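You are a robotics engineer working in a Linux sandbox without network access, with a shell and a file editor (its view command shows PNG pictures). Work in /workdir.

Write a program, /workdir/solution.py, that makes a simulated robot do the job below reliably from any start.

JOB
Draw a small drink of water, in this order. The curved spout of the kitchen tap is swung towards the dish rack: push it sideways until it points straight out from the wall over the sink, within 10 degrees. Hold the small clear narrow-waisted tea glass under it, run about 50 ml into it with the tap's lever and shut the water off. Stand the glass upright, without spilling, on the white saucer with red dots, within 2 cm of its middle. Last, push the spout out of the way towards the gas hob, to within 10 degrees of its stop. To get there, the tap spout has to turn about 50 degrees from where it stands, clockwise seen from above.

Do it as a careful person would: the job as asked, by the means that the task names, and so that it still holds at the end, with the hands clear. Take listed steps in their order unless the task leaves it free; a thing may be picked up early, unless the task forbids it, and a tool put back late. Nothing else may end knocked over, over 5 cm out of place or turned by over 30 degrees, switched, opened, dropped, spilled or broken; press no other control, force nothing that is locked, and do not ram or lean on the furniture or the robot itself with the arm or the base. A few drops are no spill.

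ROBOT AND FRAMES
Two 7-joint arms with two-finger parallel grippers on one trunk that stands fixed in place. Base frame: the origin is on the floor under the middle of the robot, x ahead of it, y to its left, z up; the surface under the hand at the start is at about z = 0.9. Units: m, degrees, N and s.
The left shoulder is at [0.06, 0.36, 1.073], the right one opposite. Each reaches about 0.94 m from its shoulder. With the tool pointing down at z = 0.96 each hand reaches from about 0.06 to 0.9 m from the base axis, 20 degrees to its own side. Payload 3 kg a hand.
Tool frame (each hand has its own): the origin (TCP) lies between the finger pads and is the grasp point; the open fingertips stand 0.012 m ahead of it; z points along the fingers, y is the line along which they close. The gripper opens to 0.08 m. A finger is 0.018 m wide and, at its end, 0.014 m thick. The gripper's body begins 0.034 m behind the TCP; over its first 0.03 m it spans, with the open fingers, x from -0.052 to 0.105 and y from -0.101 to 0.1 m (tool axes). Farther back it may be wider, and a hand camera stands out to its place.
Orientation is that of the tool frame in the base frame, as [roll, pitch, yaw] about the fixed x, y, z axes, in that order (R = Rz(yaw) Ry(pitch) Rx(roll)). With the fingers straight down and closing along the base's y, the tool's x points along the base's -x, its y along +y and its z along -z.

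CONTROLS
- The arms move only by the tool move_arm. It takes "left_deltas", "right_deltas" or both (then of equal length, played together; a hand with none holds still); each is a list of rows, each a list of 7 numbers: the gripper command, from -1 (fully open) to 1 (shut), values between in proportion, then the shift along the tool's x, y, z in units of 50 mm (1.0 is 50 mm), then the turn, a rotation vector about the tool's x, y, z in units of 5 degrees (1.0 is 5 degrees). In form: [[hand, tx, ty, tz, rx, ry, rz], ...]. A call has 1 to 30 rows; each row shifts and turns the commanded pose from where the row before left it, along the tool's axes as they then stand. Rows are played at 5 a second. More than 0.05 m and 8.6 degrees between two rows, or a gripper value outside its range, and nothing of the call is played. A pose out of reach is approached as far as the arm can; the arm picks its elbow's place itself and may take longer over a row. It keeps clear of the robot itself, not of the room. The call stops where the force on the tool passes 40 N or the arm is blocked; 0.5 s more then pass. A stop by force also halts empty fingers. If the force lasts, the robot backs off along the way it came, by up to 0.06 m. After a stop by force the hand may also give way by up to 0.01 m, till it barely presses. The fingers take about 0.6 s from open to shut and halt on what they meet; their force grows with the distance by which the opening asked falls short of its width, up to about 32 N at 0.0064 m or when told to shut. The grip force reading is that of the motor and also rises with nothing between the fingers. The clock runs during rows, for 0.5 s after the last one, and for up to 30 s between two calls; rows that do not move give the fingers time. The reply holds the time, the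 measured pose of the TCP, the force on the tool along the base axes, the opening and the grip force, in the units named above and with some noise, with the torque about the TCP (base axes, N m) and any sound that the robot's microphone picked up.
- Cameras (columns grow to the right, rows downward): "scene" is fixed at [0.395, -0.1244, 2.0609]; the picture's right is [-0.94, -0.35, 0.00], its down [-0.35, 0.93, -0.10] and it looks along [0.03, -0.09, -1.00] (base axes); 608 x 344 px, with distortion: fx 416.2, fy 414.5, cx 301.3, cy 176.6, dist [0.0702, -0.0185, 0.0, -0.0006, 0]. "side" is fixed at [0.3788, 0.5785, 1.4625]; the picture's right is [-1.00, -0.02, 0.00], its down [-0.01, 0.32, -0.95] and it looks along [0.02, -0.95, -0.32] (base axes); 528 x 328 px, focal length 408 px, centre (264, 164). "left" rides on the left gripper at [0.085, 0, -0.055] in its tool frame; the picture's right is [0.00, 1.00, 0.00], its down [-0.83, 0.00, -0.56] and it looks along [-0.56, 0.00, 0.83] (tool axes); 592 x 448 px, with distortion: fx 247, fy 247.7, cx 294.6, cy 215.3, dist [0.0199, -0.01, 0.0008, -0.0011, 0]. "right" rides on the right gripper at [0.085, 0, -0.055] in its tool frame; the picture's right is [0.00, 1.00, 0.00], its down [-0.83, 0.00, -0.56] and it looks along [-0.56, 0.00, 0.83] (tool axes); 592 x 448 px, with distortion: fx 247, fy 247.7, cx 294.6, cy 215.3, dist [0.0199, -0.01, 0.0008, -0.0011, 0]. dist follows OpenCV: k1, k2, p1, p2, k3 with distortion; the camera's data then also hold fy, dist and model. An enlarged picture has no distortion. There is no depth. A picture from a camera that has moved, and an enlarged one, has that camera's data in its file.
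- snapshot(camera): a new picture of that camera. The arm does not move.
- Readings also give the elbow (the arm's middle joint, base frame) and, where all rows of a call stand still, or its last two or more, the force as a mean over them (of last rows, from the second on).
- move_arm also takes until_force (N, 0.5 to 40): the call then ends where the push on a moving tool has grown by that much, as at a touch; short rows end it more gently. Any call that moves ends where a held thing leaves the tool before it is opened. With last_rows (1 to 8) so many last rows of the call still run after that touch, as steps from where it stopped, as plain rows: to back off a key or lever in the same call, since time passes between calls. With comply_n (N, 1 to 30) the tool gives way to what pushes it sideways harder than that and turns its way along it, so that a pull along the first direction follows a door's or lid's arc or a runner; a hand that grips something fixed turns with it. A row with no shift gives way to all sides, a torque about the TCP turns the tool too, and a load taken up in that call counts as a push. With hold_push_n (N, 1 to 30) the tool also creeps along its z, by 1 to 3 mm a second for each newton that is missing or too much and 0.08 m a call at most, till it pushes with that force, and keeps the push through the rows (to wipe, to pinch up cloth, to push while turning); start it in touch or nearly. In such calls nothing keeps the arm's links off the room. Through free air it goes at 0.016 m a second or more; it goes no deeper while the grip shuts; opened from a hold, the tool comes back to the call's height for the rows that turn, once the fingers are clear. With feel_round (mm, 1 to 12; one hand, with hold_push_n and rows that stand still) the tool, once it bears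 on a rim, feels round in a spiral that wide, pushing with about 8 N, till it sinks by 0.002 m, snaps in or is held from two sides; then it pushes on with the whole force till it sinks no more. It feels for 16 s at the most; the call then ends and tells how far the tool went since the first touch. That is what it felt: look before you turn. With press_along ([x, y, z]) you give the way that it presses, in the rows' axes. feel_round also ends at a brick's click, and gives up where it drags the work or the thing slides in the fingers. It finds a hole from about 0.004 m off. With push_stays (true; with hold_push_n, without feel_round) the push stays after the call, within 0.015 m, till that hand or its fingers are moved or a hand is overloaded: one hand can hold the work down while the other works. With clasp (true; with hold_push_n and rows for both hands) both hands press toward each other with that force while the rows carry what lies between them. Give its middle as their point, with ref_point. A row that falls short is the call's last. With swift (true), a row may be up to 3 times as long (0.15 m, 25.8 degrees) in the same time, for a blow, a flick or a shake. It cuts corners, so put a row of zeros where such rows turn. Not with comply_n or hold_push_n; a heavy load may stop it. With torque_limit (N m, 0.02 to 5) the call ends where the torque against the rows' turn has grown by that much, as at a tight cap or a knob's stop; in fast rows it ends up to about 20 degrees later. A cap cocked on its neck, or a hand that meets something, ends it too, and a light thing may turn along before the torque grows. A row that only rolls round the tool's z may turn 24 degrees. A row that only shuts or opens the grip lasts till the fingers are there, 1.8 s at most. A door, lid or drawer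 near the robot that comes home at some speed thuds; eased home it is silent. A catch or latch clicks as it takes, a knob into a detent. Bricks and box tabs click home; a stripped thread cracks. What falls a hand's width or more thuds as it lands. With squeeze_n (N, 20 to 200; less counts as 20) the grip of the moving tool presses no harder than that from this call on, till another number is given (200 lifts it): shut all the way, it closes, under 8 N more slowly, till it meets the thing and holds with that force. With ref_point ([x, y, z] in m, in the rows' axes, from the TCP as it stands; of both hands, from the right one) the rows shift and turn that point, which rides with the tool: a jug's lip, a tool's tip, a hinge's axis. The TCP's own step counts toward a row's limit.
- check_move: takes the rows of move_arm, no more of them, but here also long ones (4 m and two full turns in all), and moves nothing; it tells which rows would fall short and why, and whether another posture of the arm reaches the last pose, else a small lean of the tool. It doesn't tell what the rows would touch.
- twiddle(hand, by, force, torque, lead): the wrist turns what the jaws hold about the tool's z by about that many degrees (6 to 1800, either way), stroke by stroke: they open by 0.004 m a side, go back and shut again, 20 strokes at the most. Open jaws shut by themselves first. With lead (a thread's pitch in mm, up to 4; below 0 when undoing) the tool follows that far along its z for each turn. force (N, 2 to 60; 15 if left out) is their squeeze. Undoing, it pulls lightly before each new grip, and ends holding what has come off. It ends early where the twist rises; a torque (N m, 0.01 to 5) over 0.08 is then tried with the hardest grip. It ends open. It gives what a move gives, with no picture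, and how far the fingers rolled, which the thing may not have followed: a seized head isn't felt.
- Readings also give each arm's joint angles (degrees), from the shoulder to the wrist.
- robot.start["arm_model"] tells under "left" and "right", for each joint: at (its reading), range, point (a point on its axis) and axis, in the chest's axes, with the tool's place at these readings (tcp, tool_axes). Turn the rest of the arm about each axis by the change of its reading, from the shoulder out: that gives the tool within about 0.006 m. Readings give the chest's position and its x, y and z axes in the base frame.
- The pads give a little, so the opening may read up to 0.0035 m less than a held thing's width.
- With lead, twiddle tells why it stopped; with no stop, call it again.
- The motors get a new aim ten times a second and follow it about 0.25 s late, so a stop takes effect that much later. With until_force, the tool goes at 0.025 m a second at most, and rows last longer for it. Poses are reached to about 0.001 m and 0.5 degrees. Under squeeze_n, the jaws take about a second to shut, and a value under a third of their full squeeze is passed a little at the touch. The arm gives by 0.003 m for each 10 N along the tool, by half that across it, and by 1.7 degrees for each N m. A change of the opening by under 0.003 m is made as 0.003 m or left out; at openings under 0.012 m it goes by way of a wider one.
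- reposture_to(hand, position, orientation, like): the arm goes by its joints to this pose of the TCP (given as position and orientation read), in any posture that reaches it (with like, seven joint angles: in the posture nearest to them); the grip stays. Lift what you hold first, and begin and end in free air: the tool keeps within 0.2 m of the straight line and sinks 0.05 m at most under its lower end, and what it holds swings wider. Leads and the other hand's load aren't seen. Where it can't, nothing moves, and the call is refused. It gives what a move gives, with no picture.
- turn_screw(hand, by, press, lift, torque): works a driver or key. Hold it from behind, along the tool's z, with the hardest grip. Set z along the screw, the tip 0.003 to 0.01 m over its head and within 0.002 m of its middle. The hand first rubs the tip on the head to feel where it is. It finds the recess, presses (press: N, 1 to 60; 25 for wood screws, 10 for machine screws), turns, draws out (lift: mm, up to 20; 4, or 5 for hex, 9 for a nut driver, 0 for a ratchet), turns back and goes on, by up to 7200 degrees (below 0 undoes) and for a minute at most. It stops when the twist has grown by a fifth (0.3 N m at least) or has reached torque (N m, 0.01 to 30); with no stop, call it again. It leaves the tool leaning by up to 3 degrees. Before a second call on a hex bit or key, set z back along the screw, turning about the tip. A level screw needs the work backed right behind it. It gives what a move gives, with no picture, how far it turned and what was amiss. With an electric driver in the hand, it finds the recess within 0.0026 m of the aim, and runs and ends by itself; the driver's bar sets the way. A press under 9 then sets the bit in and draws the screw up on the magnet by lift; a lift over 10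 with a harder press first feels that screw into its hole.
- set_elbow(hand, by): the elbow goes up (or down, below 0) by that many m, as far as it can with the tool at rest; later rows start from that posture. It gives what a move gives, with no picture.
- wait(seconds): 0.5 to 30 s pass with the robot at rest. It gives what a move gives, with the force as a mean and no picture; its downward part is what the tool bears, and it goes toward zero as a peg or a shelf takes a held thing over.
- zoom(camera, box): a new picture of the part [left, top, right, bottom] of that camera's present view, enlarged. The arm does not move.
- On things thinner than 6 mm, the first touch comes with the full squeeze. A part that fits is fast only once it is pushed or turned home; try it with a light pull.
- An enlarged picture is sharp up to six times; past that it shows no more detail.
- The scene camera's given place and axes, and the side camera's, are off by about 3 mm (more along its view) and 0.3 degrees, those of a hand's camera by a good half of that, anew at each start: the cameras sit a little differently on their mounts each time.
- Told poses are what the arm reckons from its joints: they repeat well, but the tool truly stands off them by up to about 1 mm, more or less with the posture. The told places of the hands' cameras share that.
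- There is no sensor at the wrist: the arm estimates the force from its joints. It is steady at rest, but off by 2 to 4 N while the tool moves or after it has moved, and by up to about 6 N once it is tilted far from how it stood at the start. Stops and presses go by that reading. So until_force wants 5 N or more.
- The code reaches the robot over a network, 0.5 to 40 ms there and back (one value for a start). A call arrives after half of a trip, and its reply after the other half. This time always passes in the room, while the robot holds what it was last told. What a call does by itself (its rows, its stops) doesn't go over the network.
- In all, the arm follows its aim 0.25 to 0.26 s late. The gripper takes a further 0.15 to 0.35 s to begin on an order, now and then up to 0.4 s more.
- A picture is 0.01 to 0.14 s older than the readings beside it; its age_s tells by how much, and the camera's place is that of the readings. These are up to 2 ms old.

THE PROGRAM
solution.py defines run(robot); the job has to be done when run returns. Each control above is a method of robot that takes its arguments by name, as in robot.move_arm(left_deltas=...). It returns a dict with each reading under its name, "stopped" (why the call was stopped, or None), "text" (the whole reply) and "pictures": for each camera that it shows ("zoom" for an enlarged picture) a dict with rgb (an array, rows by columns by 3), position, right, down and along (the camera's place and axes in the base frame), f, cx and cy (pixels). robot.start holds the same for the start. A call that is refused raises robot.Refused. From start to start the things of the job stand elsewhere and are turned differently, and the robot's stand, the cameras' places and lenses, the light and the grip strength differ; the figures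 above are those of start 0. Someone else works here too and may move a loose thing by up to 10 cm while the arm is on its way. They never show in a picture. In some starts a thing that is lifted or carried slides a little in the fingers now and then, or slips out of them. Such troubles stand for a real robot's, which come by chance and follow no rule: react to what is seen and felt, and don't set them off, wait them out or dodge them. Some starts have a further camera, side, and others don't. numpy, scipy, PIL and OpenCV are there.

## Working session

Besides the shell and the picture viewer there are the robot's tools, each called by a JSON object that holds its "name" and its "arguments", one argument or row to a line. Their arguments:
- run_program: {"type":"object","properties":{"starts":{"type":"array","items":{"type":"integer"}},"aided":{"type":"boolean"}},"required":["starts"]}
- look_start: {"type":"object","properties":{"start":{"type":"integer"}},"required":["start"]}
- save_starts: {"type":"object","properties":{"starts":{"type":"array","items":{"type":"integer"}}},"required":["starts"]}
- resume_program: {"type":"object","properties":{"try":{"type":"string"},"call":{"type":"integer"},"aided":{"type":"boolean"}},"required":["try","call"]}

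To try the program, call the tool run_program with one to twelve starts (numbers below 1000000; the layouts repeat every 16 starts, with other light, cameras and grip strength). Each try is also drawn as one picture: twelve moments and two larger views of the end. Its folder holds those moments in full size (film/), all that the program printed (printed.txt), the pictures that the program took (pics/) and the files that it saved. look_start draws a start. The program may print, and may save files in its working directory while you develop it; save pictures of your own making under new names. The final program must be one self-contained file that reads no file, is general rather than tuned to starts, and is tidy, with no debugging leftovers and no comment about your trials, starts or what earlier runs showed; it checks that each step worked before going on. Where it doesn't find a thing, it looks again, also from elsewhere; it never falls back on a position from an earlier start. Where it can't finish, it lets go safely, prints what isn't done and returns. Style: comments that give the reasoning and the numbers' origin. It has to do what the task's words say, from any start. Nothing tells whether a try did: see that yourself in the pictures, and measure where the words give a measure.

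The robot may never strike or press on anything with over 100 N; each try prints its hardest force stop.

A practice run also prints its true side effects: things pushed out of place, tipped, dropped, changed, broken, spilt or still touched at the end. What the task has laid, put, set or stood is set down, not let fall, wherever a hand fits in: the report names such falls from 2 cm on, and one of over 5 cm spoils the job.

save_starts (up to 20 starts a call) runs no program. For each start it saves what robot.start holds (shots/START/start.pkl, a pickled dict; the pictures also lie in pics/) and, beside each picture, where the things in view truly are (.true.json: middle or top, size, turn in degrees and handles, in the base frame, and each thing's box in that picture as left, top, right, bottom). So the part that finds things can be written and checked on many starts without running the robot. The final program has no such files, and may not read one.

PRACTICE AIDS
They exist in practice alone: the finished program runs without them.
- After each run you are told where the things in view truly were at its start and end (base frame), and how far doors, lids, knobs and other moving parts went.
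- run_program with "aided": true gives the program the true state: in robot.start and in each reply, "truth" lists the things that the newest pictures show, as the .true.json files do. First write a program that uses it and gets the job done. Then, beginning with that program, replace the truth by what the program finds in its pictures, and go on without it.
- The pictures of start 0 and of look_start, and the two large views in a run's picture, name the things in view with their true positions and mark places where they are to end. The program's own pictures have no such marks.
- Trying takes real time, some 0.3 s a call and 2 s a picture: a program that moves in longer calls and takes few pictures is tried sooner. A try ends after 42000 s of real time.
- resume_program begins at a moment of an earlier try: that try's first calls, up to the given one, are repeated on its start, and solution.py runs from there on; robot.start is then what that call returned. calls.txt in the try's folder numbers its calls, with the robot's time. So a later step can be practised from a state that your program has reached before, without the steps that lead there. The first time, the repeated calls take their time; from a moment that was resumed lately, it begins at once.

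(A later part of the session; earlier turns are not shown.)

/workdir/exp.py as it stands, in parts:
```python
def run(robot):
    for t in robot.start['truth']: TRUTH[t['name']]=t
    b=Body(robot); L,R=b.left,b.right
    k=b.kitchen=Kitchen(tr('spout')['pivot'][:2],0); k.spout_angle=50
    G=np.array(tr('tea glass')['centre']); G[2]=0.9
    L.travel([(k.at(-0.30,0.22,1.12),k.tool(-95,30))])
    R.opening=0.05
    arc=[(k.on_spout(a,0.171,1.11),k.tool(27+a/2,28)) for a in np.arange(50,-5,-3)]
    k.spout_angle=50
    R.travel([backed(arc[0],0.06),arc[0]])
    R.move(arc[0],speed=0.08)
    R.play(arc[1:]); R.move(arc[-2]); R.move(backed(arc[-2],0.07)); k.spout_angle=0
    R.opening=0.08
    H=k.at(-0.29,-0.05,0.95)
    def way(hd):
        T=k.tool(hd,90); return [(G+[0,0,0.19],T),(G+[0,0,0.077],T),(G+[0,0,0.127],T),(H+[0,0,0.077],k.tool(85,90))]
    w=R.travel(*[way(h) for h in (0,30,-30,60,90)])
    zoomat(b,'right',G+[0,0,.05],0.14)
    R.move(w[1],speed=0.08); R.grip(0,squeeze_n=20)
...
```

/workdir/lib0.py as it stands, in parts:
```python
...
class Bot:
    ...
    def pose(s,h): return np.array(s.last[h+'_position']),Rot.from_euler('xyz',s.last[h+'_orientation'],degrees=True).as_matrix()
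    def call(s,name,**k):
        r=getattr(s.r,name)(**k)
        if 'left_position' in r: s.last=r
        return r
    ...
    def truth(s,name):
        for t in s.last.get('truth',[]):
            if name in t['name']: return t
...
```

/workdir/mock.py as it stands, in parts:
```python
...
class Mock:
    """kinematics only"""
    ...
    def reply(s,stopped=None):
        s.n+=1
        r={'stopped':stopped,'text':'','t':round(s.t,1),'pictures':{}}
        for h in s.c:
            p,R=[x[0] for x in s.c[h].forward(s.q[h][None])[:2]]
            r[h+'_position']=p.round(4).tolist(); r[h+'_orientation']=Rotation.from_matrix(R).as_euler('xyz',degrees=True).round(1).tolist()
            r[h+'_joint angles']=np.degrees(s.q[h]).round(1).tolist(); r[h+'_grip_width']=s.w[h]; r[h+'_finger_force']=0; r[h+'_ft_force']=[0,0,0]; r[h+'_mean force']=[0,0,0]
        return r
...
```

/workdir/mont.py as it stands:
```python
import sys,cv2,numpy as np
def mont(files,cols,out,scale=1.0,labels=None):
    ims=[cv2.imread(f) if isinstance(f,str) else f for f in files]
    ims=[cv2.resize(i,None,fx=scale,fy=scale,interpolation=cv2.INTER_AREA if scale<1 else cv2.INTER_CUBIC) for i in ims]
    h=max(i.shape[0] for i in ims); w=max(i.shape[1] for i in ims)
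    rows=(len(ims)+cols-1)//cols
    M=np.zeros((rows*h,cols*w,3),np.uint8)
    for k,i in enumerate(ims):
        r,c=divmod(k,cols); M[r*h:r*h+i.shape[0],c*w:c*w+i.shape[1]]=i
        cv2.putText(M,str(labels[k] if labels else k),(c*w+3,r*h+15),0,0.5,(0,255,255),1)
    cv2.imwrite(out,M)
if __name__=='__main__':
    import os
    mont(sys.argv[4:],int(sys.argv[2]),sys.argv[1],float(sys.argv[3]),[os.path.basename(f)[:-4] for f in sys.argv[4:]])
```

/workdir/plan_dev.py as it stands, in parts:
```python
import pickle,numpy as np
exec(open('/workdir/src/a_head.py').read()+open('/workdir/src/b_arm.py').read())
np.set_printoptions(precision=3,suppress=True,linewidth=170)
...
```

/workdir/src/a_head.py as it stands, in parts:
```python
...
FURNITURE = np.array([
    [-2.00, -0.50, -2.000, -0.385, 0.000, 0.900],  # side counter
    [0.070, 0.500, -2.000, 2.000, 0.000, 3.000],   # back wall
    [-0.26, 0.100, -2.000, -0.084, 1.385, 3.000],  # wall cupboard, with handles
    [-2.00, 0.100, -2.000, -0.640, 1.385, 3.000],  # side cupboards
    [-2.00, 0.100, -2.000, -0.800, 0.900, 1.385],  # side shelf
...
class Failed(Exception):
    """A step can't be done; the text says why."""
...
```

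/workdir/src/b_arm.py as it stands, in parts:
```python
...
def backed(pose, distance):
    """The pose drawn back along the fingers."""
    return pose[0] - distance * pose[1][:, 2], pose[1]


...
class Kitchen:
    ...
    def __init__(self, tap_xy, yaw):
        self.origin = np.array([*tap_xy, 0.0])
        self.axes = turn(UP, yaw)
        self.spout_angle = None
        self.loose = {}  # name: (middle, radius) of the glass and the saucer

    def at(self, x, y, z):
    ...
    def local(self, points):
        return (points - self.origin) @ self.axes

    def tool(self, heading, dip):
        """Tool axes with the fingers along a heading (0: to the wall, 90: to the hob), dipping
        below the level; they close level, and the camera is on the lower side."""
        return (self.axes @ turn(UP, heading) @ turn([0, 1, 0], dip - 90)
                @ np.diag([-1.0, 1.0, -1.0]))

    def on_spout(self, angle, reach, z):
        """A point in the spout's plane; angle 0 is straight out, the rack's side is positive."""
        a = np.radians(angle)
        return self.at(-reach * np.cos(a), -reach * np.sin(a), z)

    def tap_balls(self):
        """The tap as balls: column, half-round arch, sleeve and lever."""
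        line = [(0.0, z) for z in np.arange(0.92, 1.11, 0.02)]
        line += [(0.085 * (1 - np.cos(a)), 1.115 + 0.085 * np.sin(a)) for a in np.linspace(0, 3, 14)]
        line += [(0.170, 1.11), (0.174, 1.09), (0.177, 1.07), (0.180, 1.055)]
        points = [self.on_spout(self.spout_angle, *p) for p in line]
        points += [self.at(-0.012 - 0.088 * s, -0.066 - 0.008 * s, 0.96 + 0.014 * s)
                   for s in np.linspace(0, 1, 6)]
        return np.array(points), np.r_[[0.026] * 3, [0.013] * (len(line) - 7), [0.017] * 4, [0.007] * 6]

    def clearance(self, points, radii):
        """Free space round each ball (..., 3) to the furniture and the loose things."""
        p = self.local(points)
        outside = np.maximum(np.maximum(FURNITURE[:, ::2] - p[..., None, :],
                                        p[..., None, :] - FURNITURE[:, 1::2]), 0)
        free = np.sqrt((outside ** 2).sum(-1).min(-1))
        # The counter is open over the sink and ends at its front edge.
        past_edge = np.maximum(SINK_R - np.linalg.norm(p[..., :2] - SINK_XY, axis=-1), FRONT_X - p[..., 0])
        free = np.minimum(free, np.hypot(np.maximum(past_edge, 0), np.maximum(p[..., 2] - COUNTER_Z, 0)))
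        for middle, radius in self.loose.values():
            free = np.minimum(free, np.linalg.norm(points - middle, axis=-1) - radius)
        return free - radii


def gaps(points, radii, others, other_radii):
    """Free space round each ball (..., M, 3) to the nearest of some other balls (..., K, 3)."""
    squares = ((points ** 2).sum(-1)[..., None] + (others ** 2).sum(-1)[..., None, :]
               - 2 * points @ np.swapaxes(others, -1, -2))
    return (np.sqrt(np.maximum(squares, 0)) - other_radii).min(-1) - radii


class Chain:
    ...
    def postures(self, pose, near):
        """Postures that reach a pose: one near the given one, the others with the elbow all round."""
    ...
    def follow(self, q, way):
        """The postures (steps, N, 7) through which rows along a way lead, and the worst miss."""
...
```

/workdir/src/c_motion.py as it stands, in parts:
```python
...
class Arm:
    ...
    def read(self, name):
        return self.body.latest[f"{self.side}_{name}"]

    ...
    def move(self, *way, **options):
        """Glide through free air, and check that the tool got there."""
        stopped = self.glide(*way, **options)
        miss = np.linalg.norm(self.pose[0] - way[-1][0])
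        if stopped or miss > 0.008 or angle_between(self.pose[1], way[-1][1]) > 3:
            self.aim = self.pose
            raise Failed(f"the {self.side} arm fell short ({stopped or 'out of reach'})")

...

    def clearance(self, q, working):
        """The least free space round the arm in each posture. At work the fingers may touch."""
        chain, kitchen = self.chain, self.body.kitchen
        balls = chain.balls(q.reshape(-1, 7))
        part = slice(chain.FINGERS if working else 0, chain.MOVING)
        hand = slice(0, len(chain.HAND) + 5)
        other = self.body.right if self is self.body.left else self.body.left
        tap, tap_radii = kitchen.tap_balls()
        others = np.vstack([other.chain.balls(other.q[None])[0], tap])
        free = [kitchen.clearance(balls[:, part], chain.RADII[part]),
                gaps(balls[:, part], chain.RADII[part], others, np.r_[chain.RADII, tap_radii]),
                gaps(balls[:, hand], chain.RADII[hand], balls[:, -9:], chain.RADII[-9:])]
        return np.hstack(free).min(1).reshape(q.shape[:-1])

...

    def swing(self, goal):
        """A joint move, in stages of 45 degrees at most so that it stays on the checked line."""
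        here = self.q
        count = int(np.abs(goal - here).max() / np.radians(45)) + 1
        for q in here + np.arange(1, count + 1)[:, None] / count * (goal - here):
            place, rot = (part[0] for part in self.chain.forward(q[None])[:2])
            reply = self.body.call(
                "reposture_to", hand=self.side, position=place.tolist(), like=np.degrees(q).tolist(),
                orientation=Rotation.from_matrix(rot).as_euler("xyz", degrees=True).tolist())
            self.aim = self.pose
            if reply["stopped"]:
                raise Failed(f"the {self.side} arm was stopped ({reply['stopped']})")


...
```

```bash
cd /workdir; python3 - <<'E'
s=open('src/c_motion.py').read()
a=s.index("    def clearance(self, q, working):"); b=s.index("    def swing(self, goal):")
s=s[:a]+'''    def clearance(self, q, working=False, on_spout=False):
        """The least free space round the arm in each posture. At work the fingers may touch things
        and the hand may go down among them; on_spout leaves out the tap, which turns along."""
        chain, kitchen = self.chain, self.body.kitchen
        balls = chain.balls(q.reshape(-1, 7))
        part = slice(chain.FINGERS if working else 0, chain.MOVING)
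        hand = slice(0, len(chain.HAND) + 5)
        other = self.body.right if self is self.body.left else self.body.left
        free = [kitchen.clearance(balls[:, part], chain.RADII[part], working),
                gaps(balls[:, part], chain.RADII[part], other.chain.balls(other.q[None])[0], chain.RADII),
                gaps(balls[:, hand], chain.RADII[hand], balls[:, -9:], chain.RADII[-9:])]
        if not on_spout:
            free.append(gaps(balls[:, part], chain.RADII[part], *kitchen.tap_balls()))
        return np.hstack(free).min(1).reshape(q.shape[:-1])

    def rate(self, q, way, on_spout=False):
        """How good each posture is to follow a way from: its worst clearance, or its worst joint
        margin with 6 degrees worth 1 cm. More than 3 cm and 18 degrees count for little."""
        trace, miss = self.chain.follow(q, way)
        margin = self.chain.margin(trace).min(0) / 600
        worst = np.minimum(self.clearance(trace, True, on_spout).min(0), margin)
        score = np.minimum(worst, 0.03) + 0.1 * np.minimum(margin, 0.06)
        return np.where((miss < 0.002) & (worst > 0.003), score, -1)

    def route(self, goal):
        """Joint stations from here to a posture: straight if that is clear, else by a detour."""
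        here = self.q
        # Ask for 2.5 cm, or for nearly as much room as the tighter end has.
        wanted = min(0.025, *(self.clearance(np.array([here, goal])) - 0.002))
        shares = np.linspace(0, 1, 16)[:, None, None]

        def lack(via):
            legs = np.vstack([here + shares * (via - here), via + shares * (goal - via)])
            return np.maximum(wanted - self.clearance(legs), 0).sum(0)

        middle, spread = (here + goal) / 2, np.full(7, 0.4)
        if lack(middle[None])[0] == 0:
            return [goal]
        # Draw stations at random, and draw again round the best of them.
        rng, best, best_cost = np.random.default_rng(0), None, np.inf
        for attempt in range(8):
            via = np.clip(rng.normal(middle, spread, (50, 7)), self.chain.low + 0.1, self.chain.high - 0.1)
            short = lack(via)
            cost = np.linalg.norm(via - here, axis=1) + np.linalg.norm(via - goal, axis=1) + 30 * short
            clear_cost = np.where(short == 0, cost, np.inf)
            if clear_cost.min() < best_cost:
                best, best_cost = via[clear_cost.argmin()], clear_cost.min()
            if best is not None and attempt >= 2:
                return [best, goal]
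            elite = via[np.argsort(cost)[:8]]
            middle, spread = elite.mean(0), elite.std(0) + 0.05
        return None

    def travel(self, *ways, on_spout=False):
        """Go by the joints to the start of the best of some ways, in the posture from which rows
        follow it best, and return that way. Rows alone would let the elbow drift into the room."""
        options = []
        for rank, way in enumerate(ways):
            q = self.chain.postures(way[0], self.q)
            if len(q):
                score = self.rate(q, way, on_spout)
                price = 0.003 * np.linalg.norm(q - self.q, axis=1) + 0.0002 * rank
                good = (score > 0) & (self.clearance(q) > 0.003)
                options += [(s, goal, way) for s, goal in zip((score - price)[good], q[good])]
        for _, goal, way in sorted(options, key=lambda option: -option[0])[:12]:
            stations = self.route(goal)
            if stations:
                for station in stations:
                    self.swing(station)
                self.move(way[0])
                return way
        raise Failed(f"the {self.side} arm finds no clear way")

'''+s[b:]
open('src/c_motion.py','w').write(s)
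s=open('src/b_arm.py').read()
s=s.replace("        self.loose = {}  # name: (middle, radius) of the glass and the saucer\n","")
s=s.replace('''    def clearance(self, points, radii):
        """Free space round each ball (..., 3) to the furniture and the loose things."""
        p = self.local(points)
        outside = np.maximum(np.maximum(FURNITURE[:, ::2] - p[..., None, :],
                                        p[..., None, :] - FURNITURE[:, 1::2]), 0)
        free = np.sqrt((outside ** 2).sum(-1).min(-1))
''','''    def clearance(self, points, radii, working):
        """Free space round each ball (..., 3) to the furniture."""
        p = self.local(points)
        free = np.full(p.shape[:-1], np.inf)
        for box in FURNITURE if working else [*FURNITURE, WORKTOP]:
            outside = p - np.clip(p, box[::2], box[1::2])
            free = np.minimum(free, np.einsum("...i,...i", outside, outside))
        free = np.sqrt(free)
''')
s=s.replace('''        for middle, radius in self.loose.values():
            free = np.minimum(free, np.linalg.norm(points - middle, axis=-1) - radius)
''','')
s=s.replace("line += [(0.085 * (1 - np.cos(a)), 1.115 + 0.085 * np.sin(a)) for a in np.linspace(0, 3, 14)]","line += [(0.084 * (1 - np.cos(a)), 1.115 + 0.084 * np.sin(a)) for a in np.linspace(0, 3, 14)]")
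open('src/b_arm.py','w').write(s)
s=open('src/a_head.py').read()
s=s.replace("UP = np","WORKTOP = np.array([-0.60, -0.18, -0.65, -0.15, 0.900, 0.990])\nUP = np")
open('src/a_head.py','w').write(s)
s=open('exp.py').read()
s=s.replace("""    arc=[(k.on_spout(a,0.171,1.11),k.tool(27+a/2,28)) for a in np.arange(50,-5,-3)]
    k.spout_angle=50
    R.travel([backed(arc[0],0.06),arc[0]])
""","""    def sw(skew,dip):
        arc=[(k.on_spout(a,0.171,1.11),k.tool(a+skew*(50-a)/50,28+dip*(50-a)/50)) for a in np.arange(50,-5,-3)]
        return [backed(arc[0],0.06)]+arc+[backed(arc[-1],0.06)]
    arc=R.travel(*[sw(s,d) for s in (25,10) for d in (0,10)],on_spout=True)[1:-1]
""")
s=s.replace("(G+[0,0,0.19],T)","(G+[0,0,0.15],T)")
open('exp.py','w').write(s)
E
cat src/a_head.py src/b_arm.py src/c_motion.py src/dbg.py exp.py > solution.py
cat > runmock.py <<'E'
import sys,time,io,contextlib,traceback
from mock import Mock
src=open('solution.py').read()
for i in map(int,sys.argv[1:]):
    ns={}; exec(src,ns); ns['zoomat']=lambda *a:None
    m=Mock(i,ns); m.snapshot=lambda camera:m.reply()
    t=time.time(); out=io.StringIO()
    try:
        with contextlib.redirect_stdout(out): ns['run'](m)
        res='ok'
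    except Exception as e: res=repr(e)+str([f.lineno for f in traceback.extract_tb(e.__traceback__)])+traceback.extract_tb(e.__traceback__)[1].name
    if len(sys.argv)==2: print(out.getvalue())
    print(i,res,'cpu %.1f'%(time.time()-t),'t %.0f'%m.t,'calls',m.n)
E
OMP_NUM_THREADS=1 python3 runmock.py $(seq 0 15)
```

```text
0 ok cpu 2.0 t 58 calls 41
1 Failed('the right arm finds no clear way')[9, 418, 347]run cpu 1.1 t 22 calls 14
2 ok cpu 1.7 t 62 calls 44
3 ok cpu 1.4 t 58 calls 42
4 ok cpu 1.6 t 60 calls 43
5 ok cpu 2.0 t 60 calls 42
6 ok cpu 1.7 t 63 calls 44
7 ok cpu 1.6 t 62 calls 44
8 ok cpu 1.5 t 59 calls 42
9 ok cpu 1.8 t 61 calls 43
10 ok cpu 1.8 t 64 calls 45
11 ok cpu 1.9 t 65 calls 45
12 ok cpu 3.7 t 62 calls 43
13 ok cpu 1.6 t 60 calls 43
14 ok cpu 3.3 t 60 calls 42
15 ok cpu 1.5 t 63 calls 44
```

{"name": "run_program", "arguments": {
  "starts": [0],
  "aided": true
}}

```text
start 0: the program ran to its end; ended at 69 s after 49 calls; force stops 0; side effects: tea glass is still touched; tap lever is still touched; picture: runs/007_start0/film.png
truly, at the start (base frame, m): tap spout middle [0.638, -0.173, 1.117], turned to 50.0 degrees (shut -35.0, open 50.0); tea glass middle [0.407, -0.568, 0.943], turned 173.0 degrees; tea saucer middle [0.288, -0.326, 0.908], turned -161.0 degrees; glass wall cupboard door middle [0.478, -0.321, 1.754], turned to 0.0 degrees (shut 0.0, open 92.0); serving spoon middle [0.53, -0.521, 1.005], turned 119.0 degrees; silk posy in foam middle [0.69, 0.16, 1.026], turned -90.0 degrees; lace pot middle [0.69, 0.158, 0.963], turned -90.0 degrees
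truly, at the end (base frame, m): tap spout middle [0.604, -0.101, 1.117], turned to 0.7 degrees (shut -35.0, open 50.0); tea glass middle [0.516, -0.1, 0.978], turned -102.0 degrees; tea saucer middle [0.288, -0.326, 0.908], turned -161.0 degrees; kitchen tap lever middle [0.644, -0.17, 0.968], turned to 0.0 degrees (shut 0.0, open 48.0); washing-up liquid dispenser middle [0.715, -0.255, 0.968], turned -90.0 degrees; soap pump middle [0.7, -0.255, 1.06], slid to -0.0 (shut 0.0, open 0.014); sink caddy middle [0.715, -0.3, 0.927], turned -90.0 degrees; jar of pepper paste middle [0.58, -0.4, 0.95], turned -94.0 degrees; silk posy in foam middle [0.69, 0.16, 1.026], turned -90.0 degrees; lace pot middle [0.69, 0.158, 0.963], turned -90.0 degrees; serving spoon middle [0.574, -0.524, 1.009], turned 34.0 degrees; cutlery cup middle [0.55, -0.535, 0.967], turned -90.0 degrees; blue dish cloth middle [0.324, 0.217, 0.916], its own corners [[0.237, 0.247, 0.901], [0.285, 0.147, 0.902], [0.404, 0.129, 0.901], [0.364, 0.329, 0.924]], 51% lying open; serving spoon middle [0.552, -0.556, 1.003], turned -82.0 degrees
truly, parts that move: tap spout turns from -35 (shut) to 50 (open) degrees: 50 at the start, 0.7 to 50 on the way, 0.7 at the end; glass wall cupboard door turns from 0 (shut) to 92 (open) degrees: 0 at the start, 0 to 0 on the way, 0 at the end; kitchen tap lever turns from 0 (shut) to 48 (open) degrees: -0 at the start, -0 to -0 on the way, 0 at the end; back left hob knob turns from 0 (shut) to 160 (open) degrees: 0 at the start, 0 to 0 on the way, 0 at the end; front left hob knob turns from 0 (shut) to 160 (open) degrees: 0 at the start, 0 to 0 on the way, 0 at the end; front right hob knob turns from 0 (shut) to 160 (open) degrees: 0 at the start, 0 to 0 on the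 way, 0 at the end; soap pump slides from 0 (shut) to 14 (open) mm: -0 at the start, -0 to -0 on the way, -0 at the end; back right hob knob turns from 0 (shut) to 160 (open) degrees: 0 at the start, 0 to 0 on the way, 0 at the end
ass', 'centre': [0.408, -0.151, 0.993], 'size': [0.051, 0.053, 0.087], 'yaw': -102.0, 'tilt': 0, 'foot_top_z': [0.95, 1.037]}
#25 42.8 repo l [0.4188, -0.052, 1.0168] [-179.4, 79.9, 85.5] F [-0.3, 0.3, -2.7] w 0.0799 0.0 q [30, 3, 3, 141, 108, 65, -145] dq 0.6  
#26 43.5 move l [0.4187, -0.0519, 1.0177] [-179.7, 79.9, 85.4] F [-0.9, -0.1, -1.0] w 0.0799 0.1 q [30, 2, 3, 141, 108, 65, -145]   
#29 47.4 move l [0.4097, -0.1495, 1.0004] [-179.8, 79.9, 85.4] F [-1.2, 1.3, -2.3] w 0.0799 0.0 q [36, 13, 9, 130, 117, 57, -148]   
#32 50.0 move l [0.4095, -0.15, 1.0006] [-179.6, 79.9, 85.4] F [-0.1, 0.3, -0.5] w 0.0384 18.9 q [36, 13, 9, 130, 117, 57, -147]   
#33 51.5 move r [0.4095, -0.1509, 1.0269] [-180.0, -0.1, -95.1] F [-2.0, -0.6, -0.4] w 0.0799 0.0 q [6, -23, 24, 148, 11, 54, -63]   
#34 53.3 move r [0.4097, -0.1515, 1.0864] [-180.0, -0.2, -95.1] F [-2.3, -1.9, -0.9] w 0.0799 0.1 q [7, -27, 22, 142, 11, 64, -63]   
{'name': 'tea glass', 'centre': [0.408, -0.151, 0.993], 'size': [0.051, 0.053, 0.087], 'yaw': -102.0, 'tilt': 0, 'foot_top_z': [0.95, 1.037]}
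#37 55.1 move r [0.3792, -0.2815, 1.1064] [-180.0, -0.1, -95.1] F [-1.2, -0.1, 0.1] w 0.0799 0.1 q [2, -42, 10, 151, 7, 71, -78]   
#38 58.9 move l [0.5166, -0.1003, 0.9855] [-179.5, 79.9, 85.5] F [-0.9, 0.9, -1.4] w 0.0384 18.8 q [29, 21, 3, 120, 105, 64, -142]   
{'name': 'tea glass', 'centre': [0.515, -0.101, 0.978], 'size': [0.051, 0.053, 0.087], 'yaw': -102.0, 'tilt': 0, 'foot_top_z': [0.935, 1.022]}
#40 60.8 repo r [0.5006, -0.3178, 1.0691] [-161.8, 14.1, -129.3] F [-1.1, -1.3, 0.4] w 0.0799 0.1 q [-24, -32, 31, 154, 23, 33, -59] dq 0.7  
#41 62.4 repo r [0.5942, -0.201, 1.021] [148.4, 16.8, 169.6] F [-0.1, -1.3, -0.9] w 0.0799 0.1 q [-32, -3, 47, 136, 56, 29, -25] dq 3.6  
#42 63.6 move r [0.5941, -0.2012, 1.021] [148.6, 17.6, 169.6] F [0.4, -1.4, -0.4] w 0.05 0.0 q [-32, -3, 47, 136, 57, 28, -26]   
#43 64.6 move r [0.5941, -0.2012, 1.021] [148.6, 17.6, 169.6] F [0.6, -1.3, -0.7] w 0.0398 0.1 q [-32, -3, 47, 136, 57, 28, -26]   
#45 67.2 move r [0.6155, -0.1736, 0.9718] [148.6, 17.6, 169.6] F [-2.0, -0.2, 0.9] w 0.0398 0.0 q [-28, 10, 48, 133, 51, 16, -24]   
#48 69.2 move r [0.6155, -0.1733, 0.972] [148.6, 17.7, 169.7] F [-2.0, -0.1, 1.2] w 0.0139 19.3 q [-28, 10, 48, 133, 51, 16, -24]   
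{'name': 'kitchen tap lever', 'centre': [0.644, -0.17, 0.968], 'handles': [[0.62, -0.173, 0.972]], 'moves': 'turns', 'axis': [0.0, 1.0, 0.0], 'pivot': [0.688, -0.166, 0.96], 'now': 0.0, 'shut_open': [0.0, 48.0]}
```

```bash
cd /workdir; head -24 runs/007_start0/printed.txt | cut -c1-200; tail -3 runs/007_start0/calls.txt; python3 mont.py v/a.png 4 0.75 $(ls runs/007_start0/pics/*.png | tail -n +5)
```

```text
#1 1.6 repo l [0.4565, 0.0553, 1.2803] [-163.5, -0.9, 147.2] F [-0.9, 0.1, -1.6] w 0.0799 0.0 q [30, -9, 1, 99, 16, 92, -2] dq 1.6  
#2 3.3 repo l [0.4342, 0.0632, 1.23] [-151.0, 16.5, 124.7] F [-1.0, -0.6, 1.5] w 0.0799 0.1 q [28, -16, -2, 117, 33, 82, -39] dq 1.7  
#3 4.9 repo l [0.4175, 0.0852, 1.1797] [-152.8, 41.5, 110.1] F [-1.1, -0.5, -0.2] w 0.0799 0.1 q [25, -23, -4, 135, 49, 73, -76] dq 1.3  
#4 6.5 repo l [0.4001, 0.1204, 1.1201] [179.9, 60.0, 84.7] F [-0.8, -0.4, -1.5] w 0.0799 0.1 q [22, -30, -6, 152, 66, 64, -114] dq 0.3  
#5 7.2 move l [0.3995, 0.1193, 1.1201] [179.9, 60.1, 85.2] F [-1.3, 0.3, -0.2] w 0.0799 0.1 q [22, -30, -6, 152, 66, 64, -114]   
#6 9.5 repo r [0.3917, -0.3839, 1.2648] [154.0, 22.2, -170.4] F [-2.3, -1.9, 0.7] w 0.0799 0.1 q [17, -53, -25, 138, 10, 76, -17] dq 0.8  
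#7 11.1 repo r [0.401, -0.3185, 1.1178] [123.2, 37.3, 178.8] F [-1.0, -0.6, 2.4] w 0.0799 0.0 q [34, -67, -50, 168, 20, 42, -36] dq 1.1  
#8 12.9 repo r [0.5563, -0.2713, 1.1383] [-179.7, 61.8, -129.7] F [-1.6, -0.3, 1.0] w 0.0799 0.0 q [71, -51, -65, 153, 0, 7, -53] dq 0.7  
#9 14.2 move r [0.5553, -0.2719, 1.1383] [179.3, 62.0, -130.7] F [-2.0, 0.6, 1.4] w 0.05 0.0 q [71, -52, -65, 153, 0, 7, -53]   
#10 15.9 move r [0.5901, -0.2307, 1.11] [179.3, 62.0, -130.6] F [-1.2, -1.2, 0.6] w 0.05 0.1 q [86, -47, -75, 149, 2, -1, -54]   
#11 20.1 move r [0.5296, -0.0885, 1.1104] [179.6, 51.1, -157.5] F [-1.1, -0.2, 0.4] w 0.05 0.7 q [-2, -15, 41, 148, 41, -7, -24]   
#12 20.8 move r [0.5284, -0.0967, 1.1105] [179.6, 51.7, -155.8] F [-1.8, 1.4, 0.6] w 0.05 0.1 q [11, -14, 28, 149, 42, -9, -29]   
#13 21.9 move r [0.4786, -0.1198, 1.1534] [179.7, 51.8, -155.8] F [-3.1, 2.1, -0.9] w 0.05 0.2 q [9, -32, 28, 156, 43, 2, -26]   
#14 24.0 repo r [0.4463, -0.3443, 1.1004] [179.5, 37.7, -167.8] F [-2.1, 1.8, 0.9] w 0.05 0.1 q [-10, -48, 16, 167, 40, 27, -40] dq 1.8  
#15 26.4 repo r [0.4076, -0.567, 1.0501] [180.0, 0.1, 180.0] F [-0.9, -2.2, 0.6] w 0.05 0.1 q [-35, -24, 4, 146, 2, 57, -32] dq 1.1  
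#16 28.4 move r [0.4061, -0.5686, 1.0498] [180.0, 0.1, 180.0] F [-0.8, -0.6, 1.1] w 0.0799 0.1 q [-35, -24, 4, 146, 2, 57, -33]   
#19 30.7 move r [0.4063, -0.5689, 0.9768] [180.0, 0.1, 180.0] F [0.0, -0.4, 1.0] w 0.0799 0.2 q [-35, -17, 4, 152, 2, 44, -32]   
#20 32.8 move r [0.4063, -0.569, 0.9768] [-179.9, 0.1, 180.0] F [0.1, -0.2, 1.0] w 0.05 18.0 q [-35, -17, 4, 152, 2, 44, -32]   
#21 34.8 move r [0.4063, -0.5686, 1.0271] [-179.9, 0.1, 180.0] F [-1.3, 0.0, -2.1] w 0.05 18.0 q [-34, -22, 3, 149, 2, 53, -32]   
#22 40.9 move r [0.4096, -0.1512, 1.0266] [179.9, -0.1, -95.1] F [-1.9, -1.1, -1.0] w 0.0496 18.0 q [6, -23, 24, 148, 11, 54, -63]   
{'name': 'tea glass', 'centre': [0.408, -0.151, 0.993], 'size': [0.051, 0.053, 0.087], 'yaw': -102.0, 'tilt': 0, 'foot_top_z': [0.95, 1.037]}
#25 42.8 repo l [0.4188, -0.052, 1.0168] [-179.4, 79.9, 85.5] F [-0.3, 0.3, -2.7] w 0.0799 0.0 q [30, 3, 3, 141, 108, 65, -145] dq 0.6  
#26 43.5 move l [0.4187, -0.0519, 1.0177] [-179.7, 79.9, 85.4] F [-0.9, -0.1, -1.0] w 0.0799 0.1 q [30, 2, 3, 141, 108, 65, -145]   
#29 47.4 move l [0.4097, -0.1495, 1.0004] [-179.8, 79.9, 85.4] F [-1.2, 1.3, -2.3] w 0.0799 0.0 q [36, 13, 9, 130, 117, 57, -148]   
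47 67.3 s snapshot
48 69.2 s move_arm
49 69.3 s snapshot
```

View /workdir/v/a.png

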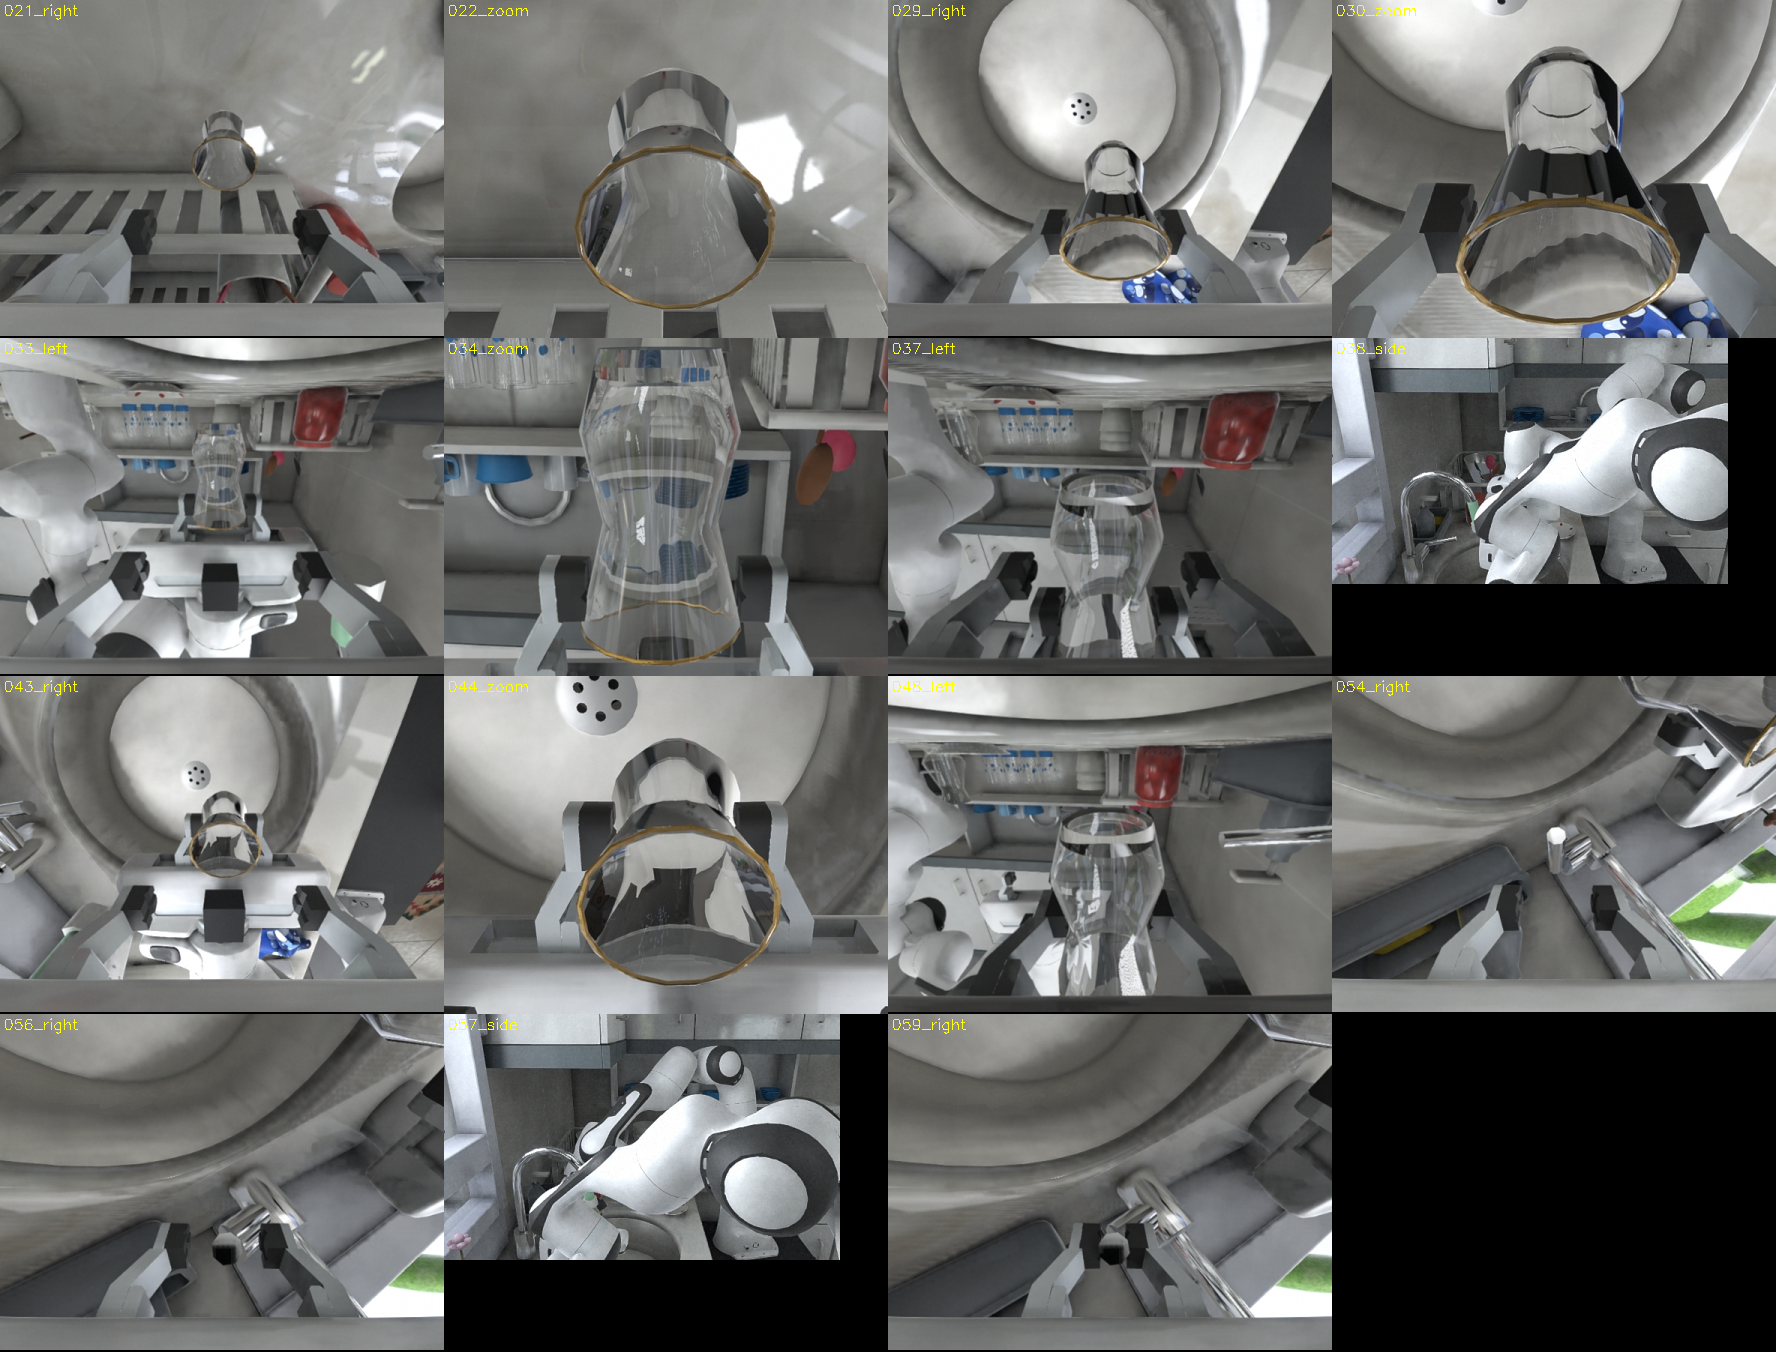

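```bash
cd /workdir; cat > exp2.py <<'E'
def run(robot):
    print([k for k in robot.start])
    b=Bot(robot); b.g={'left':1,'right':1}
    for i in range(4):
        r=b.call('wait',seconds=1); print(r['t'],r['left_mean force'],r['left_ft_force'],r['left_ft_torque'])
    p,R=b.pose('right'); hinge=np.array([0.688,-0.166,0.96])
    def at(a):
        Q=Rot.from_euler('y',a,degrees=True).as_matrix(); return hinge+Q@(p-hinge),Q@R
    cur=(p,R)
    def to(a):
        nonlocal cur
        q,Q=at(a); row=[1,*(cur[1].T@(q-cur[0])/0.05),*(np.degrees(Rot.from_matrix(cur[1].T@Q).as_rotvec())/5)]
        cur=(q,Q)
        r=b.call('move_arm',right_deltas=[[float(x) for x in row]]); 
        print('a',a,r['t'],r['right_position'],r['right_ft_force'],'L',r['left_ft_force'],r.get('left_mean force'),(b.truth('lever') or {}).get('now'),[l for l in r['text'].split('\n') if not l.startswith(('left_','right_','chest','t:','right j'))])
    for a in (2,4,6,8):
        to(a)
        for i in range(2):
            r=b.call('wait',seconds=0.5); print(r['t'],r['left_mean force'],r['left_ft_force'],[l for l in r['text'].split('\n') if not l.startswith(('left_','right_','chest','t:','right j'))])
        b.call('snapshot',camera='left'); print(b.truth('lever'), b.truth('tea glass'))
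    to(0);to(-1)
    for i in range(4):
        r=b.call('wait',seconds=1); print(r['t'],r['left_mean force'],r['left_ft_force'],r['left_ft_torque'])
    b.call('snapshot',camera='left'); print(b.truth('lever'), b.truth('tea glass'))
E
cat lib0.py exp2.py > solution.py
```

```text
(no output)
```

{"name": "resume_program", "arguments": {
  "try": "007_start0",
  "call": 49,
  "aided": true
}}

```text
start 0: the program ran to its end; ended at 95 s after 27 calls; force stops 0; side effects: tea glass is still touched; tap lever is still touched; picture: runs/008_start0/film.png
truly, at the start (base frame, m): tap spout middle [0.638, -0.173, 1.117], turned to 50.0 degrees (shut -35.0, open 50.0); tea glass middle [0.407, -0.568, 0.943], turned 173.0 degrees; tea saucer middle [0.288, -0.326, 0.908], turned -161.0 degrees; glass wall cupboard door middle [0.478, -0.321, 1.754], turned to 0.0 degrees (shut 0.0, open 92.0); serving spoon middle [0.53, -0.521, 1.005], turned 119.0 degrees; silk posy in foam middle [0.69, 0.16, 1.026], turned -90.0 degrees; lace pot middle [0.69, 0.158, 0.963], turned -90.0 degrees
truly, at the end (base frame, m): tap spout middle [0.604, -0.101, 1.117], turned to 0.7 degrees (shut -35.0, open 50.0); tea glass middle [0.515, -0.1, 0.978], turned -102.0 degrees; tea saucer middle [0.288, -0.326, 0.908], turned -161.0 degrees; kitchen tap lever middle [0.644, -0.17, 0.967], turned to -0.0 degrees (shut 0.0, open 48.0); washing-up liquid dispenser middle [0.715, -0.255, 0.968], turned -90.0 degrees; soap pump middle [0.7, -0.255, 1.06], slid to -0.0 (shut 0.0, open 0.014); sink caddy middle [0.715, -0.3, 0.927], turned -90.0 degrees; dish sponge middle [0.715, -0.345, 0.921]; jar of pepper paste middle [0.58, -0.4, 0.95], turned -94.0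 degrees; silk posy in foam middle [0.69, 0.16, 1.026], turned -90.0 degrees; lace pot middle [0.69, 0.158, 0.963], turned -90.0 degrees; serving spoon middle [0.574, -0.524, 1.009], turned 34.0 degrees; serving spoon middle [0.53, -0.521, 1.005], turned 119.0 degrees; cutlery cup middle [0.55, -0.535, 0.967], turned -90.0 degrees; blue dish cloth middle [0.324, 0.217, 0.916], its own corners [[0.237, 0.247, 0.901], [0.285, 0.147, 0.902], [0.404, 0.129, 0.901], [0.364, 0.329, 0.924]], 51% lying open; serving spoon middle [0.552, -0.556, 1.003], turned -82.0 degrees
truly, parts that move: tap spout turns from -35 (shut) to 50 (open) degrees: 50 at the start, 0.7 to 50 on the way, 0.7 at the end; glass wall cupboard door turns from 0 (shut) to 92 (open) degrees: 0 at the start, 0 to 0 on the way, 0 at the end; kitchen tap lever turns from 0 (shut) to 48 (open) degrees: -0 at the start, -0 to 7.5 on the way, -0 at the end; back left hob knob turns from 0 (shut) to 160 (open) degrees: 0 at the start, 0 to 0 on the way, 0 at the end; front left hob knob turns from 0 (shut) to 160 (open) degrees: 0 at the start, 0 to 0 on the way, 0 at the end; front right hob knob turns from 0 (shut) to 160 (open) degrees: 0 at the start, 0 to 0 on the way, 0 at the end; soap pump slides from 0 (shut) to 14 (open) mm: -0 at the start, -0 to -0 on the way, -0 at the end; back right hob knob turns from 0 (shut) to 160 (open) degrees: 0 at the start, 0 to 0 on the way, 0 at the end
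'tea glass', 'centre': [0.516, -0.1, 0.978], 'size': [0.051, 0.053, 0.087], 'yaw': -102.0, 'tilt': 0, 'foot_top_z': [0.935, 1.022]}
a 4 79.1 [0.6164, -0.1733, 0.9768] [-1.9, -0.7, 0.7] L [-0.2, 0.5, -1.5] None 3.6 []
80.2 [0.0, 0.4, -1.72] [0.1, 0.5, -1.8] []
81.2 [-0.02, 0.4, -1.7] [-0.1, 0.3, -1.7] []
{'name': 'kitchen tap lever', 'centre': [0.645, -0.17, 0.97], 'handles': [[0.621, -0.173, 0.976]], 'moves': 'turns', 'axis': [0.0, 1.0, 0.0], 'pivot': [0.688, -0.166, 0.96], 'now': 3.6, 'shut_open': [0.0, 48.0]} {'name': 'tea glass', 'centre': [0.516, -0.1, 0.978], 'size': [0.051, 0.053, 0.087], 'yaw': -102.0, 'tilt': 0, 'foot_top_z': [0.935, 1.022]}
a 6 82.0 [0.6167, -0.1733, 0.9789] [-3.9, -1.1, 0.2] L [0.0, 0.2, -1.6] None 5.4 []
83.0 [-0.03, 0.39, -1.69] [-0.2, 0.3, -1.6] []
84.1 [-0.04, 0.4, -1.7] [0.0, 0.3, -1.8] []
{'name': 'kitchen tap lever', 'centre': [0.645, -0.17, 0.972], 'handles': [[0.621, -0.173, 0.978]], 'moves': 'turns', 'axis': [0.0, 1.0, 0.0], 'pivot': [0.688, -0.166, 0.96], 'now': 5.4, 'shut_open': [0.0, 48.0]} {'name': 'tea glass', 'centre': [0.515, -0.1, 0.978], 'size': [0.051, 0.053, 0.087], 'yaw': -102.0, 'tilt': 0, 'foot_top_z': [0.935, 1.022]}
a 8 84.8 [0.6176, -0.1734, 0.9816] [-3.2, -1.4, -2.2] L [-0.1, 0.4, -1.5] None 7.5 []
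85.9 [-0.06, 0.39, -1.69] [0.0, 0.4, -1.6] []
86.9 [-0.08, 0.4, -1.71] [0.0, 0.5, -1.6] []
{'name': 'kitchen tap lever', 'centre': [0.645, -0.17, 0.973], 'handles': [[0.622, -0.173, 0.981]], 'moves': 'turns', 'axis': [0.0, 1.0, 0.0], 'pivot': [0.688, -0.166, 0.96], 'now': 7.5, 'shut_open': [0.0, 48.0]} {'name': 'tea glass', 'centre': [0.515, -0.1, 0.978], 'size': [0.051, 0.053, 0.087], 'yaw': -102.0, 'tilt': 0, 'foot_top_z': [0.935, 1.022]}
a 0 87.7 [0.6156, -0.1734, 0.9728] [-2.3, -1.0, 1.2] L [-1.4, 0.3, -1.4] None 0.3 []
a -1 88.5 [0.6155, -0.1734, 0.9723] [-2.0, -1.2, 4.1] L [-1.3, 0.3, -1.2] None -0.0 []
90.0 [-1.37, 0.38, -1.28] [-1.4, 0.4, -1.3] [-0.31, 0.18, -0.11]
91.5 [-1.36, 0.35, -1.3] [-1.4, 0.2, -1.3] [-0.29, 0.18, -0.1]
93.1 [-1.37, 0.34, -1.29] [-1.5, 0.4, -1.3] [-0.31, 0.18, -0.09]
94.6 [-1.36, 0.34, -1.3] [-1.4, 0.4, -1.2] [-0.29, 0.19, -0.1]
{'name': 'kitchen tap lever', 'centre': [0.644, -0.17, 0.967], 'handles': [[0.62, -0.173, 0.972]], 'moves': 'turns', 'axis': [0.0, 1.0, 0.0], 'pivot': [0.688, -0.166, 0.96], 'now': -0.0, 'shut_open': [0.0, 48.0]} {'name': 'tea glass', 'centre': [0.515, -0.1, 0.978], 'size': [0.051, 0.053, 0.087], 'yaw': -102.0, 'tilt': 0, 'foot_top_z': [0.935, 1.022]}
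```

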